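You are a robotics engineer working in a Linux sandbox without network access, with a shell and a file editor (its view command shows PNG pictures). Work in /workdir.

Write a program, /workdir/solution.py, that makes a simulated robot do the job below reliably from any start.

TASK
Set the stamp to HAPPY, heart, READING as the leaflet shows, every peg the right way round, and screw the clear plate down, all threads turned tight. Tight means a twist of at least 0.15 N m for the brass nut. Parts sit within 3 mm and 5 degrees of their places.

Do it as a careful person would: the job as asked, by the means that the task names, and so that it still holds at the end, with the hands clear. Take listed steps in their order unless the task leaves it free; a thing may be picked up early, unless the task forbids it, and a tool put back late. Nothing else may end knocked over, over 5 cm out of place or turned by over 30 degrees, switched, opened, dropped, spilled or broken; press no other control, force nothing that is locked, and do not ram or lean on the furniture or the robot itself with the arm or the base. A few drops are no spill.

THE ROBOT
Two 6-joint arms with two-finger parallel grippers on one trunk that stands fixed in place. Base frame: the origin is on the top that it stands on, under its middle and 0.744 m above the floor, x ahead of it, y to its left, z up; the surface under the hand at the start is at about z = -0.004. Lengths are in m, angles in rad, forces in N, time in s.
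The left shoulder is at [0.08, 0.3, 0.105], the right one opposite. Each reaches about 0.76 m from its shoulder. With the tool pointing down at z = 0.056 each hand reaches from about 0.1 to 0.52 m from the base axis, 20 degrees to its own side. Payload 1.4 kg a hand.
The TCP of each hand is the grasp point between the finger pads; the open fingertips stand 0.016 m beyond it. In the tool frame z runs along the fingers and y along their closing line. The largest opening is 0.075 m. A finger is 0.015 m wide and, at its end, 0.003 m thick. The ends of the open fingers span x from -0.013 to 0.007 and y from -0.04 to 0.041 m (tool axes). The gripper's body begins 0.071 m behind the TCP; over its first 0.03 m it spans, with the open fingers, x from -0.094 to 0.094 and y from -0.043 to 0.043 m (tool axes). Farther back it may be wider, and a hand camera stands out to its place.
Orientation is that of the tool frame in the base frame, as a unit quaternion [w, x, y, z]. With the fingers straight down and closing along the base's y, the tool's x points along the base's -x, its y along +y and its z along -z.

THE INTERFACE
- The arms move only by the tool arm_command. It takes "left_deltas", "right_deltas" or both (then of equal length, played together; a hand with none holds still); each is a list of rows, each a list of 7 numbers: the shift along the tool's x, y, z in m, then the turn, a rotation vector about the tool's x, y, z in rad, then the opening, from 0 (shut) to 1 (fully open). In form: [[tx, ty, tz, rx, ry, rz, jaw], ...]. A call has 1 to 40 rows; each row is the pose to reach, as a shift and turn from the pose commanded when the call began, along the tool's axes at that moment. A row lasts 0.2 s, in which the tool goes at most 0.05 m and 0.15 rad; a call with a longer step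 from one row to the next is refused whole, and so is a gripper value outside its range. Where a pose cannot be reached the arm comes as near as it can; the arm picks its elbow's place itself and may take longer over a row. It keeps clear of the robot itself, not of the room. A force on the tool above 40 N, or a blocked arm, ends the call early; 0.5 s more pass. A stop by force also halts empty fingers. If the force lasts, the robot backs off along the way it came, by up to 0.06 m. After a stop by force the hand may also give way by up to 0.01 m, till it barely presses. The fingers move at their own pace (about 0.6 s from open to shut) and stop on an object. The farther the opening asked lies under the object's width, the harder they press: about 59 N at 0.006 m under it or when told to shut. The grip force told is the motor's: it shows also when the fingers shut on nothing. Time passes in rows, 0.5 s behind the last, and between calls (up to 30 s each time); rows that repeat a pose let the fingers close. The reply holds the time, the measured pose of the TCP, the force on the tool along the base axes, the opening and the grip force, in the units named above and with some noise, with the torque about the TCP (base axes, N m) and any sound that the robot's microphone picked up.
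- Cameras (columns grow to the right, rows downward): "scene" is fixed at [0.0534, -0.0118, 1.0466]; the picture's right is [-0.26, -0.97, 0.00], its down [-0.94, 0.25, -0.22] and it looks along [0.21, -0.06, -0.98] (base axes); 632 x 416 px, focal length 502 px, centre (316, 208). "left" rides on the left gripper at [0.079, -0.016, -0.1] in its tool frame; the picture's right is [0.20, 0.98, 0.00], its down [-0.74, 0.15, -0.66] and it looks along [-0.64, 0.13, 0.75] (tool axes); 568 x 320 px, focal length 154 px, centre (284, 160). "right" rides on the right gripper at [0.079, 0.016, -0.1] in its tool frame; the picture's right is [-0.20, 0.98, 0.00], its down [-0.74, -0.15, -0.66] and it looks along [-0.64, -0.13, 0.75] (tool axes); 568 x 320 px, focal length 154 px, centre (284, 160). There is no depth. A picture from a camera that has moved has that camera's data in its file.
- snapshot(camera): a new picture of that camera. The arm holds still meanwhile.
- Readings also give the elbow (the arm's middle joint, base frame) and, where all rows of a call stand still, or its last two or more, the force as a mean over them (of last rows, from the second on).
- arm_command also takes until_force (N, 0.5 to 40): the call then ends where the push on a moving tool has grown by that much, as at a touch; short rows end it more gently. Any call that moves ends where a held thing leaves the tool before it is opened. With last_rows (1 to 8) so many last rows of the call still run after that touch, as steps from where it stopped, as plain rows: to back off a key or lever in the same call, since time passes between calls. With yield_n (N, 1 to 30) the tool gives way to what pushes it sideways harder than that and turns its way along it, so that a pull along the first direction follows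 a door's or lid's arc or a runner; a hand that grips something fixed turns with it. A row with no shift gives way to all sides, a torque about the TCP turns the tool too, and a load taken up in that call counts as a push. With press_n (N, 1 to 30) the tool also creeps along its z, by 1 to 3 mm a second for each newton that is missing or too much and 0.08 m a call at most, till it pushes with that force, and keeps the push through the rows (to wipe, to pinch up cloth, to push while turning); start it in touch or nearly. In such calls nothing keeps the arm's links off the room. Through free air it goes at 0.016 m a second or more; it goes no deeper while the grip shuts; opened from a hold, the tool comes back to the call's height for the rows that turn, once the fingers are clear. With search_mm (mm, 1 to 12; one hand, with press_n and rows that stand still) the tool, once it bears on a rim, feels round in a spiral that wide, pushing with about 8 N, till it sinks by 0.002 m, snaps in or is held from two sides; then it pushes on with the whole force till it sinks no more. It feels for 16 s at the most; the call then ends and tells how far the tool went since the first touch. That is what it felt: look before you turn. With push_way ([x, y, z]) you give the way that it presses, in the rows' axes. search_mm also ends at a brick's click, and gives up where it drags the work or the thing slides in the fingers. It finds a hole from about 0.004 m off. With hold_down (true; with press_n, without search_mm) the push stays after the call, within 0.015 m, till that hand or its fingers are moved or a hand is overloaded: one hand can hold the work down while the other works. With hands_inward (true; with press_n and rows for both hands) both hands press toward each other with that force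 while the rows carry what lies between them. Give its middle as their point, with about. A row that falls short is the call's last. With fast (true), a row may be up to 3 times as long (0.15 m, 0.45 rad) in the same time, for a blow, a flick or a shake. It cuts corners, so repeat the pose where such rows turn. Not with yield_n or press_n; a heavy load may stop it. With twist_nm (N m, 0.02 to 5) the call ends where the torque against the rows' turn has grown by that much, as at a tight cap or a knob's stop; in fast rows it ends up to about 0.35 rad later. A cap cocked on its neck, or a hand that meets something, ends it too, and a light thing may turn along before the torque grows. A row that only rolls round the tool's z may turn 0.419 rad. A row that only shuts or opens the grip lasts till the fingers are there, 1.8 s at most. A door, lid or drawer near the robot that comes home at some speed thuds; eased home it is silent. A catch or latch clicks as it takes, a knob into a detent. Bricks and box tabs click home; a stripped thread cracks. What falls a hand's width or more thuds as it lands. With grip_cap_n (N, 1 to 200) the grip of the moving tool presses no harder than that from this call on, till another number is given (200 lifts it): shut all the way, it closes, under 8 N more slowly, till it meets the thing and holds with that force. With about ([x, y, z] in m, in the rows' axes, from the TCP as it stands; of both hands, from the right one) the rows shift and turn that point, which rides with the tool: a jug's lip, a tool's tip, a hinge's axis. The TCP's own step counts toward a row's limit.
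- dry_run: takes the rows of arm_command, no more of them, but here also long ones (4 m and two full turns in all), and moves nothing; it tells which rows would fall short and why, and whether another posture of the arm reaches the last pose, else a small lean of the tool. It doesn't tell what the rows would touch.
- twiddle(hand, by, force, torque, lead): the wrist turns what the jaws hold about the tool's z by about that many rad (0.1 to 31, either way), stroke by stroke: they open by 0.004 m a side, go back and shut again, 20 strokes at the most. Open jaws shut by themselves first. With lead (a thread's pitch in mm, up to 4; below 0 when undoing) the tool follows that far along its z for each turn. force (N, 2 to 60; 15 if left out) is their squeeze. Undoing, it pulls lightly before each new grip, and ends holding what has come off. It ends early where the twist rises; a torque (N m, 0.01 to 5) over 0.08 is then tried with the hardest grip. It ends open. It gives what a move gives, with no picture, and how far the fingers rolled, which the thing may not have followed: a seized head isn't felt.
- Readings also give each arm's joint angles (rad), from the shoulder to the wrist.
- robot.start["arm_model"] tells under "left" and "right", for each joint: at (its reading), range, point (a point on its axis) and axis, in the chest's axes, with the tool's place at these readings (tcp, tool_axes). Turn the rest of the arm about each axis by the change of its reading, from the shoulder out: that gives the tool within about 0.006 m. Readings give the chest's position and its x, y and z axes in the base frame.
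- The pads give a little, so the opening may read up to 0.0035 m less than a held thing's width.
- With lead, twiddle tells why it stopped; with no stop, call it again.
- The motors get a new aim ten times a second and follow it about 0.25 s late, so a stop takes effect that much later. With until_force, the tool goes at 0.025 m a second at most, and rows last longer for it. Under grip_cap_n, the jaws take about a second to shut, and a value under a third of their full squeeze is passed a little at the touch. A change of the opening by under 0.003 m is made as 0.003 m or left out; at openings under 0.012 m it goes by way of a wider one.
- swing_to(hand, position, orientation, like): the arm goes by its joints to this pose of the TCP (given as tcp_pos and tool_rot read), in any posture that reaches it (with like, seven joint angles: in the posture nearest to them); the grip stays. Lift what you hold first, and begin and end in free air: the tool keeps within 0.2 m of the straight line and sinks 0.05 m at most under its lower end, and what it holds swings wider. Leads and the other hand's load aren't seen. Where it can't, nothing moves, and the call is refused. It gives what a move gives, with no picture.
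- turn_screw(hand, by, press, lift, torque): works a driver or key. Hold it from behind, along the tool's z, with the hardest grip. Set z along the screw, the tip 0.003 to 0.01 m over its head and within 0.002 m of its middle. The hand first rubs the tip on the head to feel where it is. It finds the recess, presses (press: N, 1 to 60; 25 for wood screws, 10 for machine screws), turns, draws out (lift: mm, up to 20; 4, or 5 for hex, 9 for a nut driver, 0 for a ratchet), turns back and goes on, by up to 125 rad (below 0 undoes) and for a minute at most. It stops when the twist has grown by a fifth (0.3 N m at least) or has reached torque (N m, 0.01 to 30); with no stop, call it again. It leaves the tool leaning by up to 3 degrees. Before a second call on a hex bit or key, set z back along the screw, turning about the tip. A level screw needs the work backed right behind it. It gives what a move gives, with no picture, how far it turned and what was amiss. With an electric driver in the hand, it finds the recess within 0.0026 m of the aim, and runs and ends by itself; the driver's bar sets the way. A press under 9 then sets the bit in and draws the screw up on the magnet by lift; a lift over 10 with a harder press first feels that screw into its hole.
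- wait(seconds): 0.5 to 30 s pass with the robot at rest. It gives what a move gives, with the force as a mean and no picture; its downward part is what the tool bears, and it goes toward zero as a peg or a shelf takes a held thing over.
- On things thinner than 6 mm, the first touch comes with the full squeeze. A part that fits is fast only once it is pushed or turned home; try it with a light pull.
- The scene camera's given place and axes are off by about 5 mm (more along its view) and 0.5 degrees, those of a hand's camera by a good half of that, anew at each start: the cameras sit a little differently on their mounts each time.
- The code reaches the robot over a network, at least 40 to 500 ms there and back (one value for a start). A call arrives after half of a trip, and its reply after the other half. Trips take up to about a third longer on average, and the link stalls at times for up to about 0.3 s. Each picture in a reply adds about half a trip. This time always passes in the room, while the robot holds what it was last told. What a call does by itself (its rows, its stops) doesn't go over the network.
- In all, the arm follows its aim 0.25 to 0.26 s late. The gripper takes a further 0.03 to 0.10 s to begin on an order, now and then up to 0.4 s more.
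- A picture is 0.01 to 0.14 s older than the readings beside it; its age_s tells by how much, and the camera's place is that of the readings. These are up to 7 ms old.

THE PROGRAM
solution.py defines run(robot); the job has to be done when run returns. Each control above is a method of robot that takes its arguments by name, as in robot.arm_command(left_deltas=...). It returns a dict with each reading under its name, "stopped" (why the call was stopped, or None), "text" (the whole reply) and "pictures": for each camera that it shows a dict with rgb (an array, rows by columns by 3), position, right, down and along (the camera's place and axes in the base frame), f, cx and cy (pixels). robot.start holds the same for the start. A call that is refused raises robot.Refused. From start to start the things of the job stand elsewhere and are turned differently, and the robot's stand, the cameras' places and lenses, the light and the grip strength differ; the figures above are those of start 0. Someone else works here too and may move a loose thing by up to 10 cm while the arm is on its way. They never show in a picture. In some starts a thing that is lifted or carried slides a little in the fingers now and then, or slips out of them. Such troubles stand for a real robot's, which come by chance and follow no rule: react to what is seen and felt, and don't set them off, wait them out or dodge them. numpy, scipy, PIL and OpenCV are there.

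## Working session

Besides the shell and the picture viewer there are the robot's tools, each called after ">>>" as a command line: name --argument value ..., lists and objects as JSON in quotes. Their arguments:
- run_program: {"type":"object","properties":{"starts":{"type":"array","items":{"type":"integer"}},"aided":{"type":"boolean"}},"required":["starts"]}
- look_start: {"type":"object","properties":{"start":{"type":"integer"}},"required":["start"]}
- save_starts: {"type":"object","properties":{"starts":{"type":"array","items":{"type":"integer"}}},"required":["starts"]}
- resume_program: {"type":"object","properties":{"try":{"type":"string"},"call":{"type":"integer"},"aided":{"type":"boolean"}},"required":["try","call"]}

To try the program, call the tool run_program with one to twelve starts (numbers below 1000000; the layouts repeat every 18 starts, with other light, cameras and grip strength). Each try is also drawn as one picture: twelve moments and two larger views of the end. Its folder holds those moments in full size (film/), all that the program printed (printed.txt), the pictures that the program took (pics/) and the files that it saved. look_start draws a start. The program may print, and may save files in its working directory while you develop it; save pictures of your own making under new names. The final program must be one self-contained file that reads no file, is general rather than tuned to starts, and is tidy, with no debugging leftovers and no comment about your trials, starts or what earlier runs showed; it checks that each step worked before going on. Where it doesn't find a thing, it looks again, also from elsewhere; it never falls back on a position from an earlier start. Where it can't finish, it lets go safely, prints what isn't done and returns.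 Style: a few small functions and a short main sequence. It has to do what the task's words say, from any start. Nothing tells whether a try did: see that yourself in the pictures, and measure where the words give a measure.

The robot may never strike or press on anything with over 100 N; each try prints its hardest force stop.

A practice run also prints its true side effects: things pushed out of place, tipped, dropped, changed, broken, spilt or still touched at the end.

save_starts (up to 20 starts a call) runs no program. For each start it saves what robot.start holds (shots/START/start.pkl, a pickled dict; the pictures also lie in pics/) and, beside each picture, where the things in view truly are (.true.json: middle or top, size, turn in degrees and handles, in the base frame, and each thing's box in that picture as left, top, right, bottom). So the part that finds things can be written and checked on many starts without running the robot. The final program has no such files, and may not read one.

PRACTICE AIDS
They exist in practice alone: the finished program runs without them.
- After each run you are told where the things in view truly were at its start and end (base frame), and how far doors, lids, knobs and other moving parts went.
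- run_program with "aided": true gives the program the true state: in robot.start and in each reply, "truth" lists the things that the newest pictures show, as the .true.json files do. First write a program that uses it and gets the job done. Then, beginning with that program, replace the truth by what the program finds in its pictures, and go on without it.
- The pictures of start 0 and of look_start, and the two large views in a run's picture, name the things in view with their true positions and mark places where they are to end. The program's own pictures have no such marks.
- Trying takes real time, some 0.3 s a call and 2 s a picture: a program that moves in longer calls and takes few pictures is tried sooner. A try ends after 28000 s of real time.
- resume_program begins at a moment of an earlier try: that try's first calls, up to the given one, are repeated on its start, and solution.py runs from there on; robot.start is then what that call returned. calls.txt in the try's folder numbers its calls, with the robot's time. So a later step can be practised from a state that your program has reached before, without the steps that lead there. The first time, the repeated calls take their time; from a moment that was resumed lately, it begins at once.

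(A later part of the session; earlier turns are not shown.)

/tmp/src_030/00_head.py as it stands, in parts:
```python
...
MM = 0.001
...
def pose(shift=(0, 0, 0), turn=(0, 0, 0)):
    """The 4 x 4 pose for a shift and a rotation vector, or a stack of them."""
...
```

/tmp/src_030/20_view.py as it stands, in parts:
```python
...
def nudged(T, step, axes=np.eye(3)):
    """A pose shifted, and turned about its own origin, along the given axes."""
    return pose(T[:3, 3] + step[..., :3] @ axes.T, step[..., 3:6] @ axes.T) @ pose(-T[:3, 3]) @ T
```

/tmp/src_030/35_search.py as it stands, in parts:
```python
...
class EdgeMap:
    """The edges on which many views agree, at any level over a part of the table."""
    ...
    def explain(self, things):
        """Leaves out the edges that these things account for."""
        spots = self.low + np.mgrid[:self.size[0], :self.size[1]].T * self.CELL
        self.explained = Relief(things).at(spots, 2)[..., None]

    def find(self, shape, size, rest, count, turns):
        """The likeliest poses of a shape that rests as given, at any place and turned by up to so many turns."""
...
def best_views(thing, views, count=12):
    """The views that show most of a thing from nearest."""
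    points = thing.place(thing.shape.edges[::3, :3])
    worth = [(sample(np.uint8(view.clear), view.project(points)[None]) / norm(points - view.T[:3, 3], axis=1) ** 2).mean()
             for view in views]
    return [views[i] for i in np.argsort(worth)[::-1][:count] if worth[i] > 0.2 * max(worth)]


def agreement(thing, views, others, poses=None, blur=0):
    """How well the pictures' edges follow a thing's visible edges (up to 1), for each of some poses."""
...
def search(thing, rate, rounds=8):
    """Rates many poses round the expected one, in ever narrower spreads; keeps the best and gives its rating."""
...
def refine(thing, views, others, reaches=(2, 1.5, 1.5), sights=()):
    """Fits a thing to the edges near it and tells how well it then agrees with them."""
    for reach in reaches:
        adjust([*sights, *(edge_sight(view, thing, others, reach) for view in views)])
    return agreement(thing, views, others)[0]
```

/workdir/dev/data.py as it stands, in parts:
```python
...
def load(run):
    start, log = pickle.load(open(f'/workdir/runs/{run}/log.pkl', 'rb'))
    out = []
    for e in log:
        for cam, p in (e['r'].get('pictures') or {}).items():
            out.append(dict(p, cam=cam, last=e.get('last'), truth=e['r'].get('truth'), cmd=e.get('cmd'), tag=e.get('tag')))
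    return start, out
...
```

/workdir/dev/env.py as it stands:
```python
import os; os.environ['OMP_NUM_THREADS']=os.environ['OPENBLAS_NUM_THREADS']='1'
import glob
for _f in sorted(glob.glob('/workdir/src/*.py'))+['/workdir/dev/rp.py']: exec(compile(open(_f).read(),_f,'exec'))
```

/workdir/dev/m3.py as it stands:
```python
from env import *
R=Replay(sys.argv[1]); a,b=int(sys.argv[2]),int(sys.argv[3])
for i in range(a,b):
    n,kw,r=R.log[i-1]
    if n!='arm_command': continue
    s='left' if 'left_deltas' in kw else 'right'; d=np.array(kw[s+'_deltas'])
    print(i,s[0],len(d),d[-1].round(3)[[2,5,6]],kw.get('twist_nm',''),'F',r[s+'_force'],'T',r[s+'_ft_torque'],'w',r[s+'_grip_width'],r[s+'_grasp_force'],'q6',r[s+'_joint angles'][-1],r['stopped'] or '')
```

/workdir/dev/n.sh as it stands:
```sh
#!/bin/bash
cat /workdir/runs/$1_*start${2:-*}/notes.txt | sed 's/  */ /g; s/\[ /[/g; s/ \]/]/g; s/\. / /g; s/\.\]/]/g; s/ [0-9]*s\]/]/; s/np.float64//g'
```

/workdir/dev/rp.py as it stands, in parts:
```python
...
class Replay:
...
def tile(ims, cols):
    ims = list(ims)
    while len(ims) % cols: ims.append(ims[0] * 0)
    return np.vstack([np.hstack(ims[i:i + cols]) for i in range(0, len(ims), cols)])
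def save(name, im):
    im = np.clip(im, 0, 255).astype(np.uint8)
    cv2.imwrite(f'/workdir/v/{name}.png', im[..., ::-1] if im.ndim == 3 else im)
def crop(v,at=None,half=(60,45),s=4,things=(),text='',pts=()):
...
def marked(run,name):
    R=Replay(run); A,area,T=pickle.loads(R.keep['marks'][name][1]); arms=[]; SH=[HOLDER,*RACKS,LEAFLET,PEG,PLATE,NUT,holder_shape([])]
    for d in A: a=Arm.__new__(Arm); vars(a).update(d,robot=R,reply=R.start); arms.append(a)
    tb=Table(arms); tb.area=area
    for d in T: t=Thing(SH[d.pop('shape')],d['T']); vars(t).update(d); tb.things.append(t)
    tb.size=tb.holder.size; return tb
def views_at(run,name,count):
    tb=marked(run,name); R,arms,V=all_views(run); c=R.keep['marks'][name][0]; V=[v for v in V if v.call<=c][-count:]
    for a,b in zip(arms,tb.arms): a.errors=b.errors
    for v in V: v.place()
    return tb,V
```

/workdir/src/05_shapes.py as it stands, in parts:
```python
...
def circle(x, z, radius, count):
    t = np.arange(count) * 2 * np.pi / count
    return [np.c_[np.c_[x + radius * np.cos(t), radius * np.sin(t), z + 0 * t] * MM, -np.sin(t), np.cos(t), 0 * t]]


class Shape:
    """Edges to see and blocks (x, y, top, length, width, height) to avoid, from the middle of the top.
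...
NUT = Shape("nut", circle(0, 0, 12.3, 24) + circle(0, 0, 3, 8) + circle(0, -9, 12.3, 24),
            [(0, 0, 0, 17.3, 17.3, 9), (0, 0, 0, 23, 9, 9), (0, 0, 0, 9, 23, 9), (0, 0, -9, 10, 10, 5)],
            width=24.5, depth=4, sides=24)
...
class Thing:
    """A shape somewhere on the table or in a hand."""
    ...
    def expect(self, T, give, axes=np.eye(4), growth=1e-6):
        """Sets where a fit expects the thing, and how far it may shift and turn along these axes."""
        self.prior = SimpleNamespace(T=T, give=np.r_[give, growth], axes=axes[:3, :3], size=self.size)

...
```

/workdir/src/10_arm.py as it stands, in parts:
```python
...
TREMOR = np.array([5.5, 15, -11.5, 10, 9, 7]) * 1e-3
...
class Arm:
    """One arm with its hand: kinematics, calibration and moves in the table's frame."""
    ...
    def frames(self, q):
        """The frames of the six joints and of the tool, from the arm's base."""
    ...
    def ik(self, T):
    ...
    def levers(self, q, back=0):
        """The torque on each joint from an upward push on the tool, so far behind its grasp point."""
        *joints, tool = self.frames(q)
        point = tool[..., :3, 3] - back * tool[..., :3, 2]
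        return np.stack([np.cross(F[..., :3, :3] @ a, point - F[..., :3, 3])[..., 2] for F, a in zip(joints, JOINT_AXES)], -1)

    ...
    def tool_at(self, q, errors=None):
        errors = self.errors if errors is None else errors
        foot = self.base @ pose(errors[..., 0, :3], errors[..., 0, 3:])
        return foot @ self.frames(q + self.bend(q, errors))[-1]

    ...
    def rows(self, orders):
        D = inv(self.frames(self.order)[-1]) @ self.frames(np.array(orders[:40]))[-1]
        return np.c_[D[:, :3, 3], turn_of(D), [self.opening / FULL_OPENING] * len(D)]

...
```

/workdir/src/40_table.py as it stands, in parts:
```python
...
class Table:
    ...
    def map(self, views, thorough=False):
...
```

View /workdir/v/a.png

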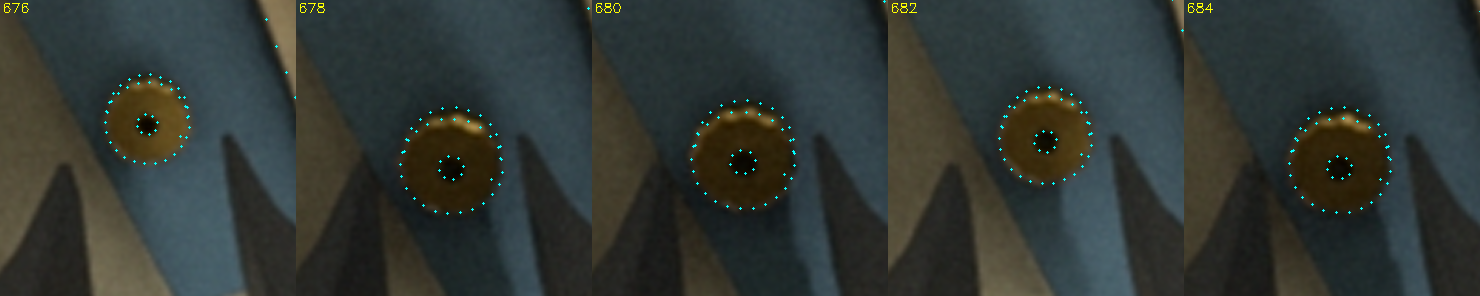

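```bash
cd /workdir/dev && cat hook.py | head -50; cat > h2.py <<'E'
from env import *
out={}
for d in sorted(glob.glob('/workdir/runs/03[01]_*')):
    R=Replay(os.path.basename(d)); arms={s:Arm(R,s) for s in ('left','right')}; rec={s:[] for s in arms}
    for i,(n,kw,r) in enumerate(R.log):
        if isinstance(r,str) or n not in('swing_to','arm_command'): continue
        s=kw.get('hand') or ('left' if 'left_deltas' in kw else 'right'); a=arms[s]
        w,*xyz=r[s+'_tool_rot']; m=a.ik(inv(a.base)@pose(r[s+'_tcp_pos'],Rotation.from_quat([*xyz,w]).as_rotvec()))
        if n=='swing_to':
            w,*xyz=kw['orientation']; a.order=a.ik(inv(a.base)@pose(kw['position'],Rotation.from_quat([*xyz,w]).as_rotvec())); continue
        D=np.array(kw[s+'_deltas']); Q=a.ik(a.frames(a.order)[-1]@pose(D[:,:3],D[:,3:6])); prev=a.order; a.order=Q[-1]
        exact=len(Q)>12 and np.allclose(abs(Q[-2]-Q[-1]),0.7*abs(TREMOR),atol=1e-3)
        way=(Q[-1]-((Q[-14]+Q[-15])/2 if exact and len(Q)>14 else prev if exact or len(Q)<3 else Q[-3]))
        nxt=R.log[i+1][0] if i+1<len(R.log) else ''
        rec[s].append(np.r_[i,exact,nxt=='snapshot',D[-1,6],a.order-m,way,m,a.levers(m)])
    out[os.path.basename(d)]={s:np.array(x) for s,x in rec.items()}
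pickle.dump(out,open('/tmp/lag.pkl','wb'))
for k,o in out.items():
    for s,x in o.items():
        a=x[(x[:,1]==0)&(x[:,2]==1)&(x[:,3]>0.9)]; e=x[(x[:,1]==1)&(x[:,3]>0.1)]
        lag=a[:,4:10]*np.sign(a[:,10:16])
        print(k[-2:],s[0],(np.median(lag,0)*1000).round().astype(int),'exact p90',(np.percentile(abs(e[:,4:10]),90,axis=0)*1000).round().astype(int),'mean',(e[:,4:10].mean(0)*1000).round().astype(int))
E
python3 h2.py
```

```text
# ---- development wrapper
import pickle as _pickle, traceback as _tb, time as _time
np.set_printoptions(precision=4, suppress=True, linewidth=200)
class _Tap:
    def __init__(self, robot):
        self._robot, self.Refused, self.start, self.log, self.clock = robot, robot.Refused, robot.start, [], 0
    def __getattr__(self, name):
        def call(**kw):
            try: r = getattr(self._robot, name)(**kw)
            except self.Refused as e:
                self.log.append((name, kw, str(e))); raise
            self.log.append((name, kw, _lean(r)))
            for l in r.get("text", "").split("\n"):
                if l[:4] not in ("left", "righ", "ches", "cloc", "pict", "") and name != "snapshot": note("TEXT", l[:150])
            self.clock = r.get("clock", self.clock); return r
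        return call
def _lean(r):
    r = dict(r)
    if r.get("pictures"): r["pictures"] = {c: {k: v for k, v in p.items() if k != "rgb"} for c, p in r["pictures"].items()}
    return r
NOTES = []; KEEP = {}
def note(*a):
    NOTES.append(f"[{len(TAP.log)} {TAP.clock:.0f}s] " + " ".join(str(x) for x in a))
_run = run
def run(robot):
    global TAP
    TAP = _Tap(robot); t0 = _time.process_time()
    try: _run(TAP)
    except Exception: print(_tb.format_exc()[-900:])
    finally:
        note("cpu", round(_time.process_time() - t0), "rss", __import__("resource").getrusage(0).ru_maxrss // 1024)
        _pickle.dump((_lean(robot.start), TAP.log, KEEP), open("log.pkl", "wb")); open("notes.txt", "w").write("\n".join(NOTES) + "\n")
54 l [ 4 11  9 11 10  8] exact p90 [4 5 7 4 4 5] mean [-1 -1 -3  1 -1 -1]
54 r [ 4 11  9 11 11  8] exact p90 [3 5 6 5 3 3] mean [ 0 -2 -1 -1  0  0]
56 l [ 4 10  7  9 10  8] exact p90 [3 6 7 4 3 3] mean [-1 -2 -2  0 -1  0]
56 r [ 5 12 10  8  7  9] exact p90 [2 5 7 5 3 4] mean [ 0 -2 -2  0 -1  0]
57 l [ 3 11 11 12  7  7] exact p90 [2 5 6 4 3 3] mean [ 0 -2 -2  0  0 -1]
57 r [ 5 12  8  9 11  6] exact p90 [2 5 7 5 3 4] mean [ 0 -2 -1 -1 -1  0]
58 l [ 4 14 10  9  8  7] exact p90 [2 3 5 4 3 4] mean [ 0 -1 -3  1 -1  0]
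58 r [ 3 11  9 10  7  7] exact p90 [3 5 9 5 4 4] mean [ 0 -2 -2  0 -1 -1]
61 l [ 4  9  7 11 11  8] exact p90 [3 5 5 4 3 5] mean [ 0 -1 -1  0 -1  0]
61 r [ 3 14 12  7  7  6] exact p90 [ 3  5 10  7  3  4] mean [ 0 -1 -2 -1 -1  0]
63 l [ 6 11  8  7 10  7] exact p90 [ 2  7 10  7  3  5] mean [ 0 -2 -1  0 -1  0]
63 r [ 4 14 11  8  8  6] exact p90 [2 7 6 4 3 4] mean [ 0 -2 -1 -1  0  1]
67 l [ 4 11  9 11  8  7] exact p90 [3 5 5 4 4 4] mean [-1 -2 -2  0 -1  0]
67 r [ 4 14 11  9 10  7] exact p90 [2 4 6 4 3 4] mean [ 0 -2 -2  0 -1  1]
68 l [ 5 13 11 10 10  7] exact p90 [3 5 6 4 3 4] mean [-1 -1 -2  1 -1  0]
68 r [ 4 11  9  9  8  8] exact p90 [3 5 9 6 3 4] mean [ 0 -2 -2  0 -1  0]
69 l [ 5 11 10  7 10  6] exact p90 [3 4 5 4 3 4] mean [ 0 -2 -2  0 -1  0]
69 r [ 4 12 11 12 10  7] exact p90 [2 4 4 4 3 4] mean [ 0 -2 -2  0 -1  0]
71 l [ 4 10 10  8  8  8] exact p90 [3 6 5 4 3 4] mean [ 0 -2 -1 -1 -1  0]
71 r [ 3 13  8  8  9  7] exact p90 [2 5 3 5 3 5] mean [ 0 -2 -2  0  0  1]
73 l [ 5 12 10 10  8  7] exact p90 [2 5 5 5 3 5] mean [ 0 -2 -1 -1  0  0]
73 r [ 5 10  8  7 10  6] exact p90 [3 4 7 4 3 4] mean [-1 -2 -2  0  0  0]
77 l [ 3 10 11 12  9  8] exact p90 [4 4 5 5 3 5] mean [ 0 -1 -2  0 -1  0]
77 r [ 4 11 10 10  9  8] exact p90 [3 7 6 5 2 3] mean [ 0 -3 -1 -1  0  0]Traceback (most recent call last):
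  File "/workdir/dev/h2.py", line 22, in <module>
    print(k[-2:],s[0],(np.median(lag,0)*1000).round().astype(int),'exact p90',(np.percentile(abs(e[:,4:10]),90,axis=0)*1000).round().astype(int),'mean',(e[:,4:10].mean(0)*1000).round().astype(int))
                                                                               ~~~~~~~~~~~~~^^^^^^^^^^^^^^^^^^^^^^^^^^
    return _quantile_unchecked(
        a, q, axis, out, overwrite_input, method, keepdims, weights)
    return _ureduce(a,
                    func=_quantile_ureduce_func,
    ...<5 lines>...
                    overwrite_input=overwrite_input,
                    method=method)
    r = func(a, **kwargs)
    result = _quantile(arr,
                       quantiles=q,
    ...<2 lines>...
                       out=out,
                       weights=wgt)
    slices_having_nans = np.isnan(arr[-1, ...])
                                  ~~~^^^^^^^^^
IndexError: index -1 is out of bounds for axis 0 with size 0
```

```bash
cd /workdir/dev && cat > h3.py <<'E'
from env import *
out=pickle.load(open('/tmp/lag.pkl','rb'))
for k,a,b in ('031_start78',668,690),('031_start80',684,694),('031_start80',788,797),('031_start79',655,675):
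    for s,x in out[k].items():
        for r in x[(x[:,0]>=a)&(x[:,0]<=b)]: print(k[-2:],s[0],int(r[0])+1,int(r[1]),r[3].round(2),(r[4:10]*1000).round().astype(int),r[16:22].round(2))
for k,o in out.items(): print(k[-2:],[int(x[:,1].sum()) for x in o.values()],end='; ')
E
python3 h3.py
```

```text
78 l 690 0 1.0 [ 8 -7  0 11 14 14] [ 0.89 -0.01  1.55  1.45 -0.01 -0.01]
78 l 691 0 1.0 [  1   8 -11  -4  10   8] [-0.55  0.27  1.27  1.12  0.37  0.23]
78 r 669 0 0.47 [-1 -5 -5  2 -2 -1] [-0.16  0.56  1.09  1.51  0.01  1.76]
78 r 670 1 0.47 [ 0 -2  0 -3  0 -2] [-0.16  0.55  0.95  1.65  0.    1.76]
78 r 673 0 0.47 [-3 10  0 -4 11 -5] [-0.24  0.8   0.57  1.64  0.17 -1.07]
78 r 674 0 0.47 [-1  9  3 -2  6 -5] [-0.26  0.95  0.46  1.64  0.22 -1.84]
78 r 675 1 0.47 [ -3  -9 -11   5  -3  -3] [-0.26  0.96  0.48  1.63  0.23 -1.84]
78 r 677 1 0.47 [  1  -6  10 -10   3  -5] [-0.27  0.93  0.67  1.44  0.22 -1.84]
78 r 679 1 0.47 [ -1   2 -14   6   0   1] [-0.27  0.92  0.7   1.42  0.22 -1.85]
78 r 681 1 0.47 [ 0 -3 -7  2  2  2] [-0.27  0.92  0.63  1.5   0.22 -1.87]
78 r 683 1 0.47 [-1  1 -4  1 -4 -2] [-0.27  0.91  0.7   1.42  0.22 -1.86]
78 r 685 0 0.0 [-2 -2  5 -4 -7 -3] [-0.27  0.92  0.69  1.42  0.23 -1.86]
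78 r 686 0 0.27 [-2 -2  5 -4 -7 -4] [-0.27  0.92  0.69  1.42  0.23 -1.86]
78 r 687 1 0.27 [ 0  2 -2  3 -1  4] [-0.26  0.93  0.48  1.62  0.23 -1.87]
78 r 689 0 0.27 [ 0  5  7 -5 -8  5] [-0.9  -0.02  1.54  1.46  0.01 -0.  ]
80 l 688 0 0.47 [ -4  34 -38  24  -8  -5] [-0.53  0.85  0.41  1.67 -0.14 -0.79]
80 l 689 1 0.47 [-2 -8 -3  1 -2  3] [-0.53  0.89  0.37  1.7  -0.14 -0.8 ]
80 l 691 1 0.47 [-1  6  4  0  0 -1] [-0.53  0.81  0.6   1.52 -0.14 -0.79]
80 l 693 0 0.0 [-2  4  6 -2 -2  0] [-0.53  0.81  0.6   1.53 -0.14 -0.79]
80 l 694 0 0.27 [-2  4  6 -2 -2  0] [-0.53  0.81  0.6   1.53 -0.14 -0.79]
80 l 695 1 0.27 [  0  -6  27 -12   1   5] [-0.53  0.87  0.39  1.67 -0.14 -0.8 ]
80 r 686 0 0.47 [ -9 -10   6  -8   3  -7] [-0.89 -0.    1.54  1.46 -0.    0.01]
80 l 789 0 0.0 [ 0 21  9  9  4  4] [-0.54  0.83  0.61  1.52 -0.14 -0.79]
80 l 790 0 0.0 [-3 34  5 10 13  9] [-0.55  0.83  0.62  1.48  0.01  0.02]
80 l 791 0 0.0 [-4 36  9  7 21  8] [-0.55  0.84  0.59  1.52  0.1   0.49]
80 l 792 0 0.0 [ 2 -2  7 -5  2  0] [-0.55  0.85  0.59  1.53  0.1   0.49]
80 l 793 0 0.47 [ 2 -1  6 -5  2  0] [-0.55  0.84  0.59  1.53  0.1   0.49]
80 l 794 0 0.47 [ 6  5  8 -2 -6 -6] [-0.54  0.85  0.49  1.61 -0.13 -0.78]
80 l 795 1 0.47 [ -2   0  18 -11  -4  -4] [-0.53  0.83  0.57  1.54 -0.14 -0.79]
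80 l 797 0 0.0 [ -6   6  16 -12  11  -9] [-0.53  0.83  0.57  1.54 -0.15 -0.78]
80 l 798 0 0.27 [ -6   3  17 -12  10  -9] [-0.53  0.83  0.57  1.54 -0.15 -0.78]
79 r 657 1 0.0 [ -2   8   2 -10  -4  -5] [ 0.9   0.31  1.46  1.31 -0.06 -0.16]
79 r 659 1 0.0 [-6  6  3 -8 -3 -6] [ 0.9   0.31  1.45  1.31 -0.07 -0.16]
79 r 660 0 0.45 [-6  6  4 -8 -3 -6] [ 0.9   0.31  1.45  1.31 -0.07 -0.16]
79 r 661 1 0.45 [-2 -2 -3  0 -2  2] [ 0.89  0.3   1.34  1.44 -0.07 -0.17]
79 r 664 0 0.45 [ 5  8  1 -3 10 -2] [ 1.05  0.15  1.48  1.42 -0.03 -1.29]
79 r 665 1 0.45 [ 1 -1 -3  0  0  1] [ 1.05  0.16  1.49  1.42 -0.02 -1.29]
79 r 667 1 0.45 [ 0  0 -5  3  0 -1] [ 1.07  0.18  1.62  1.26 -0.   -1.27]
79 r 669 0 0.0 [ 1 -1 -3  2  0  0] [ 1.07  0.18  1.62  1.26 -0.   -1.27]
79 r 670 1 0.0 [ 1 -5 -2 -2  1 -2] [ 1.07  0.17  1.49  1.41  0.01 -1.27]
79 r 672 0 0.0 [-5 12 -1  5 -3 -7] [ 1.02  0.03  1.61  1.41 -0.04 -1.85]
79 r 673 1 0.0 [ 2  1 -3 -1  5  2] [ 1.01  0.04  1.61  1.42 -0.05 -1.86]
79 r 676 0 0.0 [ -4  16 -12   7   5   6] [ 0.86  0.75  0.77  1.5  -0.02  0.09]
54 [81, 172]; 56 [36, 222]; 57 [68, 139]; 58 [65, 124]; 61 [121, 171]; 63 [31, 42]; 67 [83, 150]; 68 [155, 92]; 69 [145, 95]; 71 [129, 68]; 73 [133, 106]; 77 [56, 81]; 78 [0, 308]; 79 [79, 216]; 80 [163, 76]; 81 [198, 85]; 82 [55, 178]; 83 [230, 71]; 86 [127, 99]; 89 [75, 69]; 
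```

```bash
cd /workdir/dev && cat > h4.py <<'E'
from env import *
import re
out=pickle.load(open('/tmp/lag.pkl','rb')); rows=[]
for k,o in out.items():
    tb=marked(k,'survey0' if 'survey0' in Replay(k).keep['marks'] else 'survey1'); R=Replay(k); A={a.side:a for a in tb.arms}
    for s,x in o.items():
        a=A[s]; prev=None
        for j,r in enumerate(x):
            c=int(r[0])+2
            if not r[1]: prev=None if r[3]>0.1 and abs(r[10:16]).max()>0.001 else prev; continue
            if c in R.keep['views']:
                tool=R.keep['views'][c][1]; M=a.tool_at(r[16:22]); O=a.tool_at(r[16:22]+r[4:10])
                cur=np.r_[c,(M-O)[:3,3]*1000,(tool-M)[:3,3]*1000,r[3],r[18],not x[j-1][1]]
                if prev is not None and c-prev[0]==2 and prev[-1]: rows.append(np.r_[prev,cur])
                prev=cur
X=np.array(rows); np.save('/tmp/pairs.npy',X); print(X.shape)
for name,sel in ('open',X[:,7]>0.1),('held',X[:,7]<0.1),('far',X[:,8]<0.8):
  for ax in range(3):
    Y=X[sel&(X[:,13]<8)]; lag,slop,t=Y[:,1+ax],Y[:,4+ax],Y[:,11+ax]+Y[:,14+ax]
    B=np.c_[lag,slop,lag*0+1]; w=np.linalg.lstsq(B,t,rcond=None)[0]
    f=lambda e:f'{np.sqrt((e**2).mean()):.2f}/{np.percentile(abs(e),98):.1f}'
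    print(name,len(Y),'xyz'[ax],w.round(2),'now',f(t-lag-slop),'fit',f(t-B@w),'half lag',f(t-0.5*lag-slop),'.7',f(t-0.7*(lag+slop)),'.5',f(t-0.5*(lag+slop)),'lag',lag.mean().round(1),lag.std().round(1),'slop',slop.std().round(1))
E
python3 h4.py
```

```text
(989, 20)
open 573 x [ 0.25  0.88 -0.55] now 0.92/2.2 fit 0.77/1.8 half lag 0.91/2.1 .7 0.91/2.1 .5 0.98/2.2 lag -0.4 0.6 slop 1.0
open 573 y [ 0.52  0.88 -0.07] now 0.81/2.1 fit 0.74/1.8 half lag 0.76/2.0 .7 0.79/2.0 .5 0.90/2.4 lag -0.0 0.6 slop 1.3
open 573 z [ 0.11  0.78 -0.7 ] now 1.35/3.8 fit 1.06/3.3 half lag 1.18/3.5 .7 1.19/3.5 .5 1.19/3.8 lag -1.0 0.9 slop 1.0
held 410 x [ 0.48  0.9  -0.41] now 0.77/1.9 fit 0.68/1.7 half lag 0.80/1.9 .7 0.78/1.9 .5 0.87/2.2 lag -0.4 0.6 slop 0.9
held 410 y [ 0.6   0.96 -0.01] now 0.79/2.0 fit 0.74/1.7 half lag 0.74/1.8 .7 0.79/2.0 .5 0.90/2.2 lag -0.1 0.7 slop 1.1
held 410 z [ 0.52  0.98 -0.57] now 1.24/2.9 fit 1.11/3.0 half lag 1.26/3.6 .7 1.20/3.3 .5 1.36/3.8 lag -1.5 1.1 slop 0.8
far 118 x [ 0.17  0.83 -0.62] now 1.12/2.6 fit 0.86/2.2 half lag 1.05/2.3 .7 1.04/2.4 .5 1.06/2.4 lag -0.3 0.7 slop 1.0
far 118 y [ 0.41  0.78 -0.  ] now 1.09/2.6 fit 0.91/2.1 half lag 0.98/2.4 .7 0.95/2.1 .5 1.03/2.1 lag -0.2 0.8 slop 1.6
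far 118 z [ 0.18  0.74 -1.66] now 2.39/6.7 fit 1.81/4.4 half lag 2.21/5.1 .7 2.20/5.1 .5 2.27/4.8 lag -1.7 1.9 slop 1.4
```

```bash
cd /workdir && for d in runs/02[5-9]_* runs/03*; do [ -f $d/notes.txt ] && awk -v d=$(basename $d) '/plan /{p=$4" "$5} /SETBACK.*(left the tool|slipped out)/{s=1; printf "%s %s %s -> ", d, $1, p} s&&/plan /{print $4,$5,$7,$8,$10,$11; s=0} END{if(s)print "none"}' $d/notes.txt; done; ls -d runs/02[5-9]_* runs/03* | wc -l; cat runs/0{29,30,31}*/notes.txt | awk '/plan /{t=$10; n=$4; l=$11} /held/&&n!="nut"&&n!="plate"{print t, $4}' | python3 -c "
import sys,numpy as np,collections
D=collections.defaultdict(list)
for l in sys.stdin: a,b=l.split(); D[float(a)].append(float(b))
for k in sorted(D): print(k,len(D[k]),np.percentile(D[k],[0,2,10,50]).round(2))"
```

```text
030_start69 [544 G left -> G left 0.41 4.5 -90.0 False
030_start69 [1017 nut right -> nut right 0.29 0.29 0.0 True
031_start73 [512 nut right -> nut right 0.01 0.19 0.0 True
031_start73 [721 nut right -> nut right 0.1 0.1 0.0 True
031_start77 [492 nut right -> none
36Traceback (most recent call last):
  File "<string>", line 4, in <module>
    for l in sys.stdin: a,b=l.split(); D[float(a)].append(float(b))
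                                                          ~~~~~^^^
ValueError: could not convert string to float: 'stopped'
```

```bash
cd /workdir && cat runs/0{29,30,31}*/notes.txt | awk '/plan /{t=$10; n=$4; l=$11} /  held/&&n!="nut"&&n!="plate"{print t, $4}' | python3 -c "
import sys,numpy as np,collections
D=collections.defaultdict(list)
for l in sys.stdin: a,b=l.split(); D[float(a)].append(float(b))
for k in sorted(D): print(k,len(D[k]),np.percentile(D[k],[0,2,10,50]).round(2))"; grep -l -E 'left the tool|slipped out' runs/*/notes.txt | while read f; do awk -v d=$f '/plan /{p=$4" "$5} /left the tool|slipped out/&&!/SETBACK the .* arm was/{print d,$1,p,$0}' $f | cut -c1-150; done; for r in '030_start69 541 545' '030_start69 1012 1018' '031_start73 508 513' '031_start73 716 722' '031_start77 488 493'; do (cd dev; python3 m3.py $r); echo; done
```

```text
-90.0 62 [0.41 0.44 0.46 0.55]
-75.0 3 [0.4  0.4  0.42 0.48]
-30.0 56 [0.38 0.52 0.56 0.74]
-15.0 306 [0.35 0.58 0.72 0.89]
0.0 700 [0.3  0.74 0.86 0.94]
15.0 58 [0.8  0.8  0.82 0.93]
30.0 3 [0.99 0.99 0.99 0.99]
38.0 6 [0.97 0.97 0.97 0.98]
45.0 75 [0.35 0.44 0.59 0.96]
60.0 2 [0.33 0.33 0.33 0.33]
75.0 27 [0.49 0.5  0.52 0.96]
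90.0 30 [0.88 0.88 0.94 0.97]
runs/030_start69/notes.txt [544 G left [544 1223s] TEXT stopped in row 10 (left hand): the held thing left the tool; the commanded pose is now the mea
runs/030_start69/notes.txt [1017 nut right [1017 2186s] TEXT stopped in row 7 (right hand): the held thing left the tool; the commanded pose is now th
runs/031_start73/notes.txt [512 nut right [512 1331s] TEXT stopped in row 8 (right hand): the held thing left the tool; the commanded pose is now the 
runs/031_start73/notes.txt [721 nut right [721 1770s] TEXT stopped in row 6 (right hand): the held thing left the tool; the commanded pose is now the 
runs/031_start77/notes.txt [492 nut right [492 1164s] TEXT stopped in row 9 (right hand): the held thing left the tool; the commanded pose is now the 
541 l 2 [0. 0. 0.]  F [-1.1, -1.0, -0.4] T [0.02, 0.04, 0.03] w 0.0172 34.2 q6 1.443 
542 l 20 [-0.047  0.     0.   ]  F [-0.1, 0.5, 0.0] T [-0.01, -0.04, 0.04] w 0.0172 34.0 q6 1.44 
544 l 22 [0.004 2.318 0.   ]  F [-0.9, 0.6, -0.4] T [-0.03, 0.05, 0.0] w 0.0 24.8 q6 0.738 stopped in row 10 (left hand): the held thing left the tool; the commanded pose is now the measured one

1012 r 13 [0.    0.    0.467]  F [-0.7, -0.3, -0.2] T [0.01, 0.0, 0.02] w 0.0352 0.1 q6 -1.77 
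1014 r 22 [ 0.048 -0.002  0.467]  F [0.1, -0.1, 0.7] T [0.0, 0.01, 0.02] w 0.0352 0.0 q6 -1.768 
1016 r 2 [0. 0. 0.]  F [3.2, 0.7, 0.7] T [-0.01, 0.04, -0.01] w 0.0242 35.2 q6 -1.768 
1017 r 22 [-0.048 -0.     0.   ]  F [-0.4, -0.6, -1.1] T [-0.05, -0.05, -0.04] w 0.0 45.1 q6 -1.772 stopped in row 7 (right hand): the held thing left the tool; the commanded pose is now the measured one

509 r 22 [ 0.046 -0.002  0.453]  F [-0.2, 0.2, -0.3] T [0.02, 0.02, -0.03] w 0.0344 0.1 q6 0.391 
511 r 2 [ 0. -0.  0.]  F [-0.7, 1.3, -0.7] T [-0.02, 0.01, -0.03] w 0.023 38.9 q6 0.391 
512 r 20 [-0.046  0.001  0.   ]  F [-0.6, 0.7, -1.4] T [0.01, -0.03, 0.02] w 0.0 39.1 q6 0.391 stopped in row 8 (right hand): the held thing left the tool; the commanded pose is now the measured one

716 r 22 [ 0.045 -0.004  0.453]  F [0.7, -0.5, -0.6] T [-0.01, 0.01, -0.02] w 0.0338 0.1 q6 1.503 
718 r 2 [ 0. -0.  0.]  F [-1.1, -0.4, -0.1] T [-0.01, -0.02, -0.01] w 0.0232 39.3 q6 1.504 
719 r 20 [-0.046  0.002  0.   ]  F [0.0, -0.3, -1.5] T [-0.03, -0.02, 0.02] w 0.0232 39.2 q6 1.501 
721 r 22 [-0.063 -2.772  0.   ]  F [1.6, 0.6, -0.5] T [0.03, 0.0, -0.02] w 0.0 38.5 q6 1.134 stopped in row 6 (right hand): the held thing left the tool; the commanded pose is now the measured one

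489 r 2 [ 0. -0.  0.]  F [-1.3, 0.0, 0.3] T [0.01, -0.01, 0.01] w 0.0221 34.9 q6 1.162 
490 r 20 [-0.047  0.     0.   ]  F [-0.3, 0.0, -0.2] T [0.02, 0.05, 0.02] w 0.0221 34.6 q6 1.166 
492 r 22 [-0.062 -2.697  0.   ]  F [0.9, 0.7, -0.2] T [0.0, -0.03, 0.0] w 0.0 33.8 q6 0.661 stopped in row 9 (right hand): the held thing left the tool; the commanded pose is now the measured one
```

```bash
cd /workdir && for r in '030 69' '031 73'; do dev/n.sh $r | grep -B2 'TEXT.*left the tool' | grep -v TEXT | cut -c1-120; done; cat runs/0{30,31}*/notes.txt | sed 's/[][]/ /g' | awk '/plan /{n=$4} /  held/{print n,$4,$5,$6,$7,$8,$9,$10}' | python3 -c "
import sys,numpy as np,collections
D=collections.defaultdict(list)
for l in sys.stdin: a,*b=l.split(); D[a if a in('nut','plate') else 'peg'].append(list(map(float,b)))
for k in sorted(D): print(k,len(D[k]),*np.percentile(D[k],[0,2,50,98,100],axis=0).round(1).T[1:4])"; grep -h -B1 ' grip ' runs/031*/notes.txt | grep -A1 miss | grep ' grip 0.02' | awk '{printf "%.1f ", ($4-$5)*1000}'
```

```text
[540] miss [-1 -0.7 -0.1 -0 0.7 0.6] slop [-0.6 -0.4 0.2 -1.3 1.2 -0.7]
[541] grip 0.0172 0.017875751134756097 34.2
--
[1015] miss [-0.6 0.8 -2.1 11.5 1.2 -0.5] slop [0.8 -0.3 -0.7 7.1 4.1 3.3]
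[1016] grip 0.0242 0.024330883489667426 35.2
[510] miss [-0.8 1.1 0.5 0.2 0.3 1.6] slop [-0.1 0.6 0.1 -0.3 -2.1 1.5]
[511] grip 0.023 0.02334046687391873 38.9
--
[717] miss [-0.2 0.5 0.6 -2.7 -3.3 3.2] slop [-1.8 0.2 -0.5 0.3 0.8 0.2]
[718] grip 0.0232 0.023340466879094558 39.3
nut 239 [-1.7 -1.6 -0.5  1.   1.5] [-1.5 -1.2 -0.3  0.5  0.6] [-0.2 -0.1  0.   0.1  0.2]
peg 1265 [-2.2 -0.6 -0.1  1.6  4. ] [-1.3 -0.8 -0.1  0.7  1.3] [-0.1 -0.1  0.   0.1  0.2]
plate 69 [-1.7 -1.4 -0.4  1.3  1.3] [-1.6 -1.6 -0.5  1.2  1.2] [-0.2 -0.1  0.   0.2  0.2]
-0.3 -0.3 -0.1 -0.3 -0.1 -0.4 0.1 0.1 0.1 0.1 -0.1 -0.4 0.1 -0.2 -0.2 -0.6 -0.3 0.3 -0.3 -0.1 -0.5 0.2 0.2 
```

```bash
cd /workdir/dev && cat > h5.py <<'E'
from env import *
tb,V=views_at('031_start77','survey1',58)
V=[v for v in V if v.call>492]; print(len(V))
E=EdgeMap(V, tb.area.min(0) - 0.08, tb.area.max(0) + [0.2, 0.08, 0]); E.explain(tb.things); print(E.size)
H=[]
for tilt in 0,0.68,np.pi/2,np.pi:
    t0=time.time()
    h=[x for lv in (25,31) for x in E.find(NUT,tb.size,pose([0,0,lv*MM*tb.size],(0,tilt,0)),3,1)]; h.sort(key=lambda x:-x[0]); H+=h
    print(tilt,round(time.time()-t0,1),[(round(float(s),2),T[:3,3].round(3)) for s,T in h[:3]])
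best=None
for s,T in H:
    if norm(T[:2,3]-[0.397,-0.238])>0.02: continue
    for k in 0,1:
        t=Thing(NUT,nudged(T,np.array([0,0,0,0,0,np.pi*k])),tb.size); t.expect(t.T,[.004,.004,.004,.3,.3,1e-4],t.T); B=best_views(t,V,10)
        search(t,partial(agreement,t,B,tb.things),10); sc=refine(t,B,tb.things); print(round(sc,2),t.T[:3,3].round(4),t.T[:3,2].round(2))
        if best is None or sc>best[0]: best=sc,t
t=best[1]; B=best_views(t,V,8)
for z in -12,-13,-14,-15:
    print(z,[round(float(agreement(Thing(Shape('x',circle(0,z,r,24),[(0,0,0,17,17,9)]),t.T,tb.size),B,tb.things)[0]),2) for r in (2.5,3,3.5,5,6,6.5,7,7.5,8,8.5)])
save('a',tile([crop(v,t.T[:3,3],(20,20),8,[t]) for v in B],4))
E
python3 h5.py
```

```text
40
[614 856]
0 0.8 [(0.29, array([ 0.399, -0.24 ,  0.028])), (0.28, array([ 0.399, -0.241,  0.023])), (0.19, array([ 0.396, -0.306,  0.028]))]
0.68 1.4 [(0.3, array([ 0.398, -0.241,  0.023])), (0.27, array([ 0.393, -0.238,  0.028])), (0.19, array([0.384, 0.345, 0.028]))]
1.5707963267948966 0.9 [(0.55, array([0.341, 0.314, 0.023])), (0.55, array([0.349, 0.315, 0.023])), (0.5, array([0.351, 0.31 , 0.028]))]
3.141592653589793 0.5 [(0.23, array([ 0.396, -0.241,  0.023])), (0.19, array([0.342, 0.16 , 0.028])), (0.18, array([0.383, 0.343, 0.028]))]
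0.32 [ 0.3987 -0.24    0.0246] [-0.01  0.05  1.  ]
0.32 [ 0.3988 -0.2399  0.0246] [-0.01  0.06  1.  ]
0.31 [ 0.3989 -0.2398  0.0247] [0.02 0.08 1.  ]
0.32 [ 0.3989 -0.2399  0.0246] [0.01 0.06 1.  ]
0.31 [ 0.3987 -0.2399  0.0247] [-0.    0.05  1.  ]
0.31 [ 0.3988 -0.2399  0.0246] [-0.01  0.05  1.  ]
0.32 [ 0.3986 -0.24    0.0246] [-0.02  0.05  1.  ]
0.3 [ 0.3992 -0.2401  0.0251] [ 0.13 -0.01  0.99]
0.34 [ 0.3985 -0.2404  0.0166] [-0.03 -0.08 -1.  ]
0.34 [ 0.3986 -0.2403  0.0165] [-0.02 -0.06 -1.  ]
-12 [0.21, 0.22, 0.24, 0.23, 0.21, 0.22, 0.24, 0.25, 0.26, 0.28]
-13 [0.35, 0.37, 0.38, 0.3, 0.23, 0.23, 0.25, 0.27, 0.27, 0.27]
-14 [0.44, 0.48, 0.46, 0.31, 0.24, 0.25, 0.27, 0.27, 0.26, 0.25]
-15 [0.34, 0.39, 0.4, 0.26, 0.22, 0.24, 0.25, 0.26, 0.24, 0.22]
```

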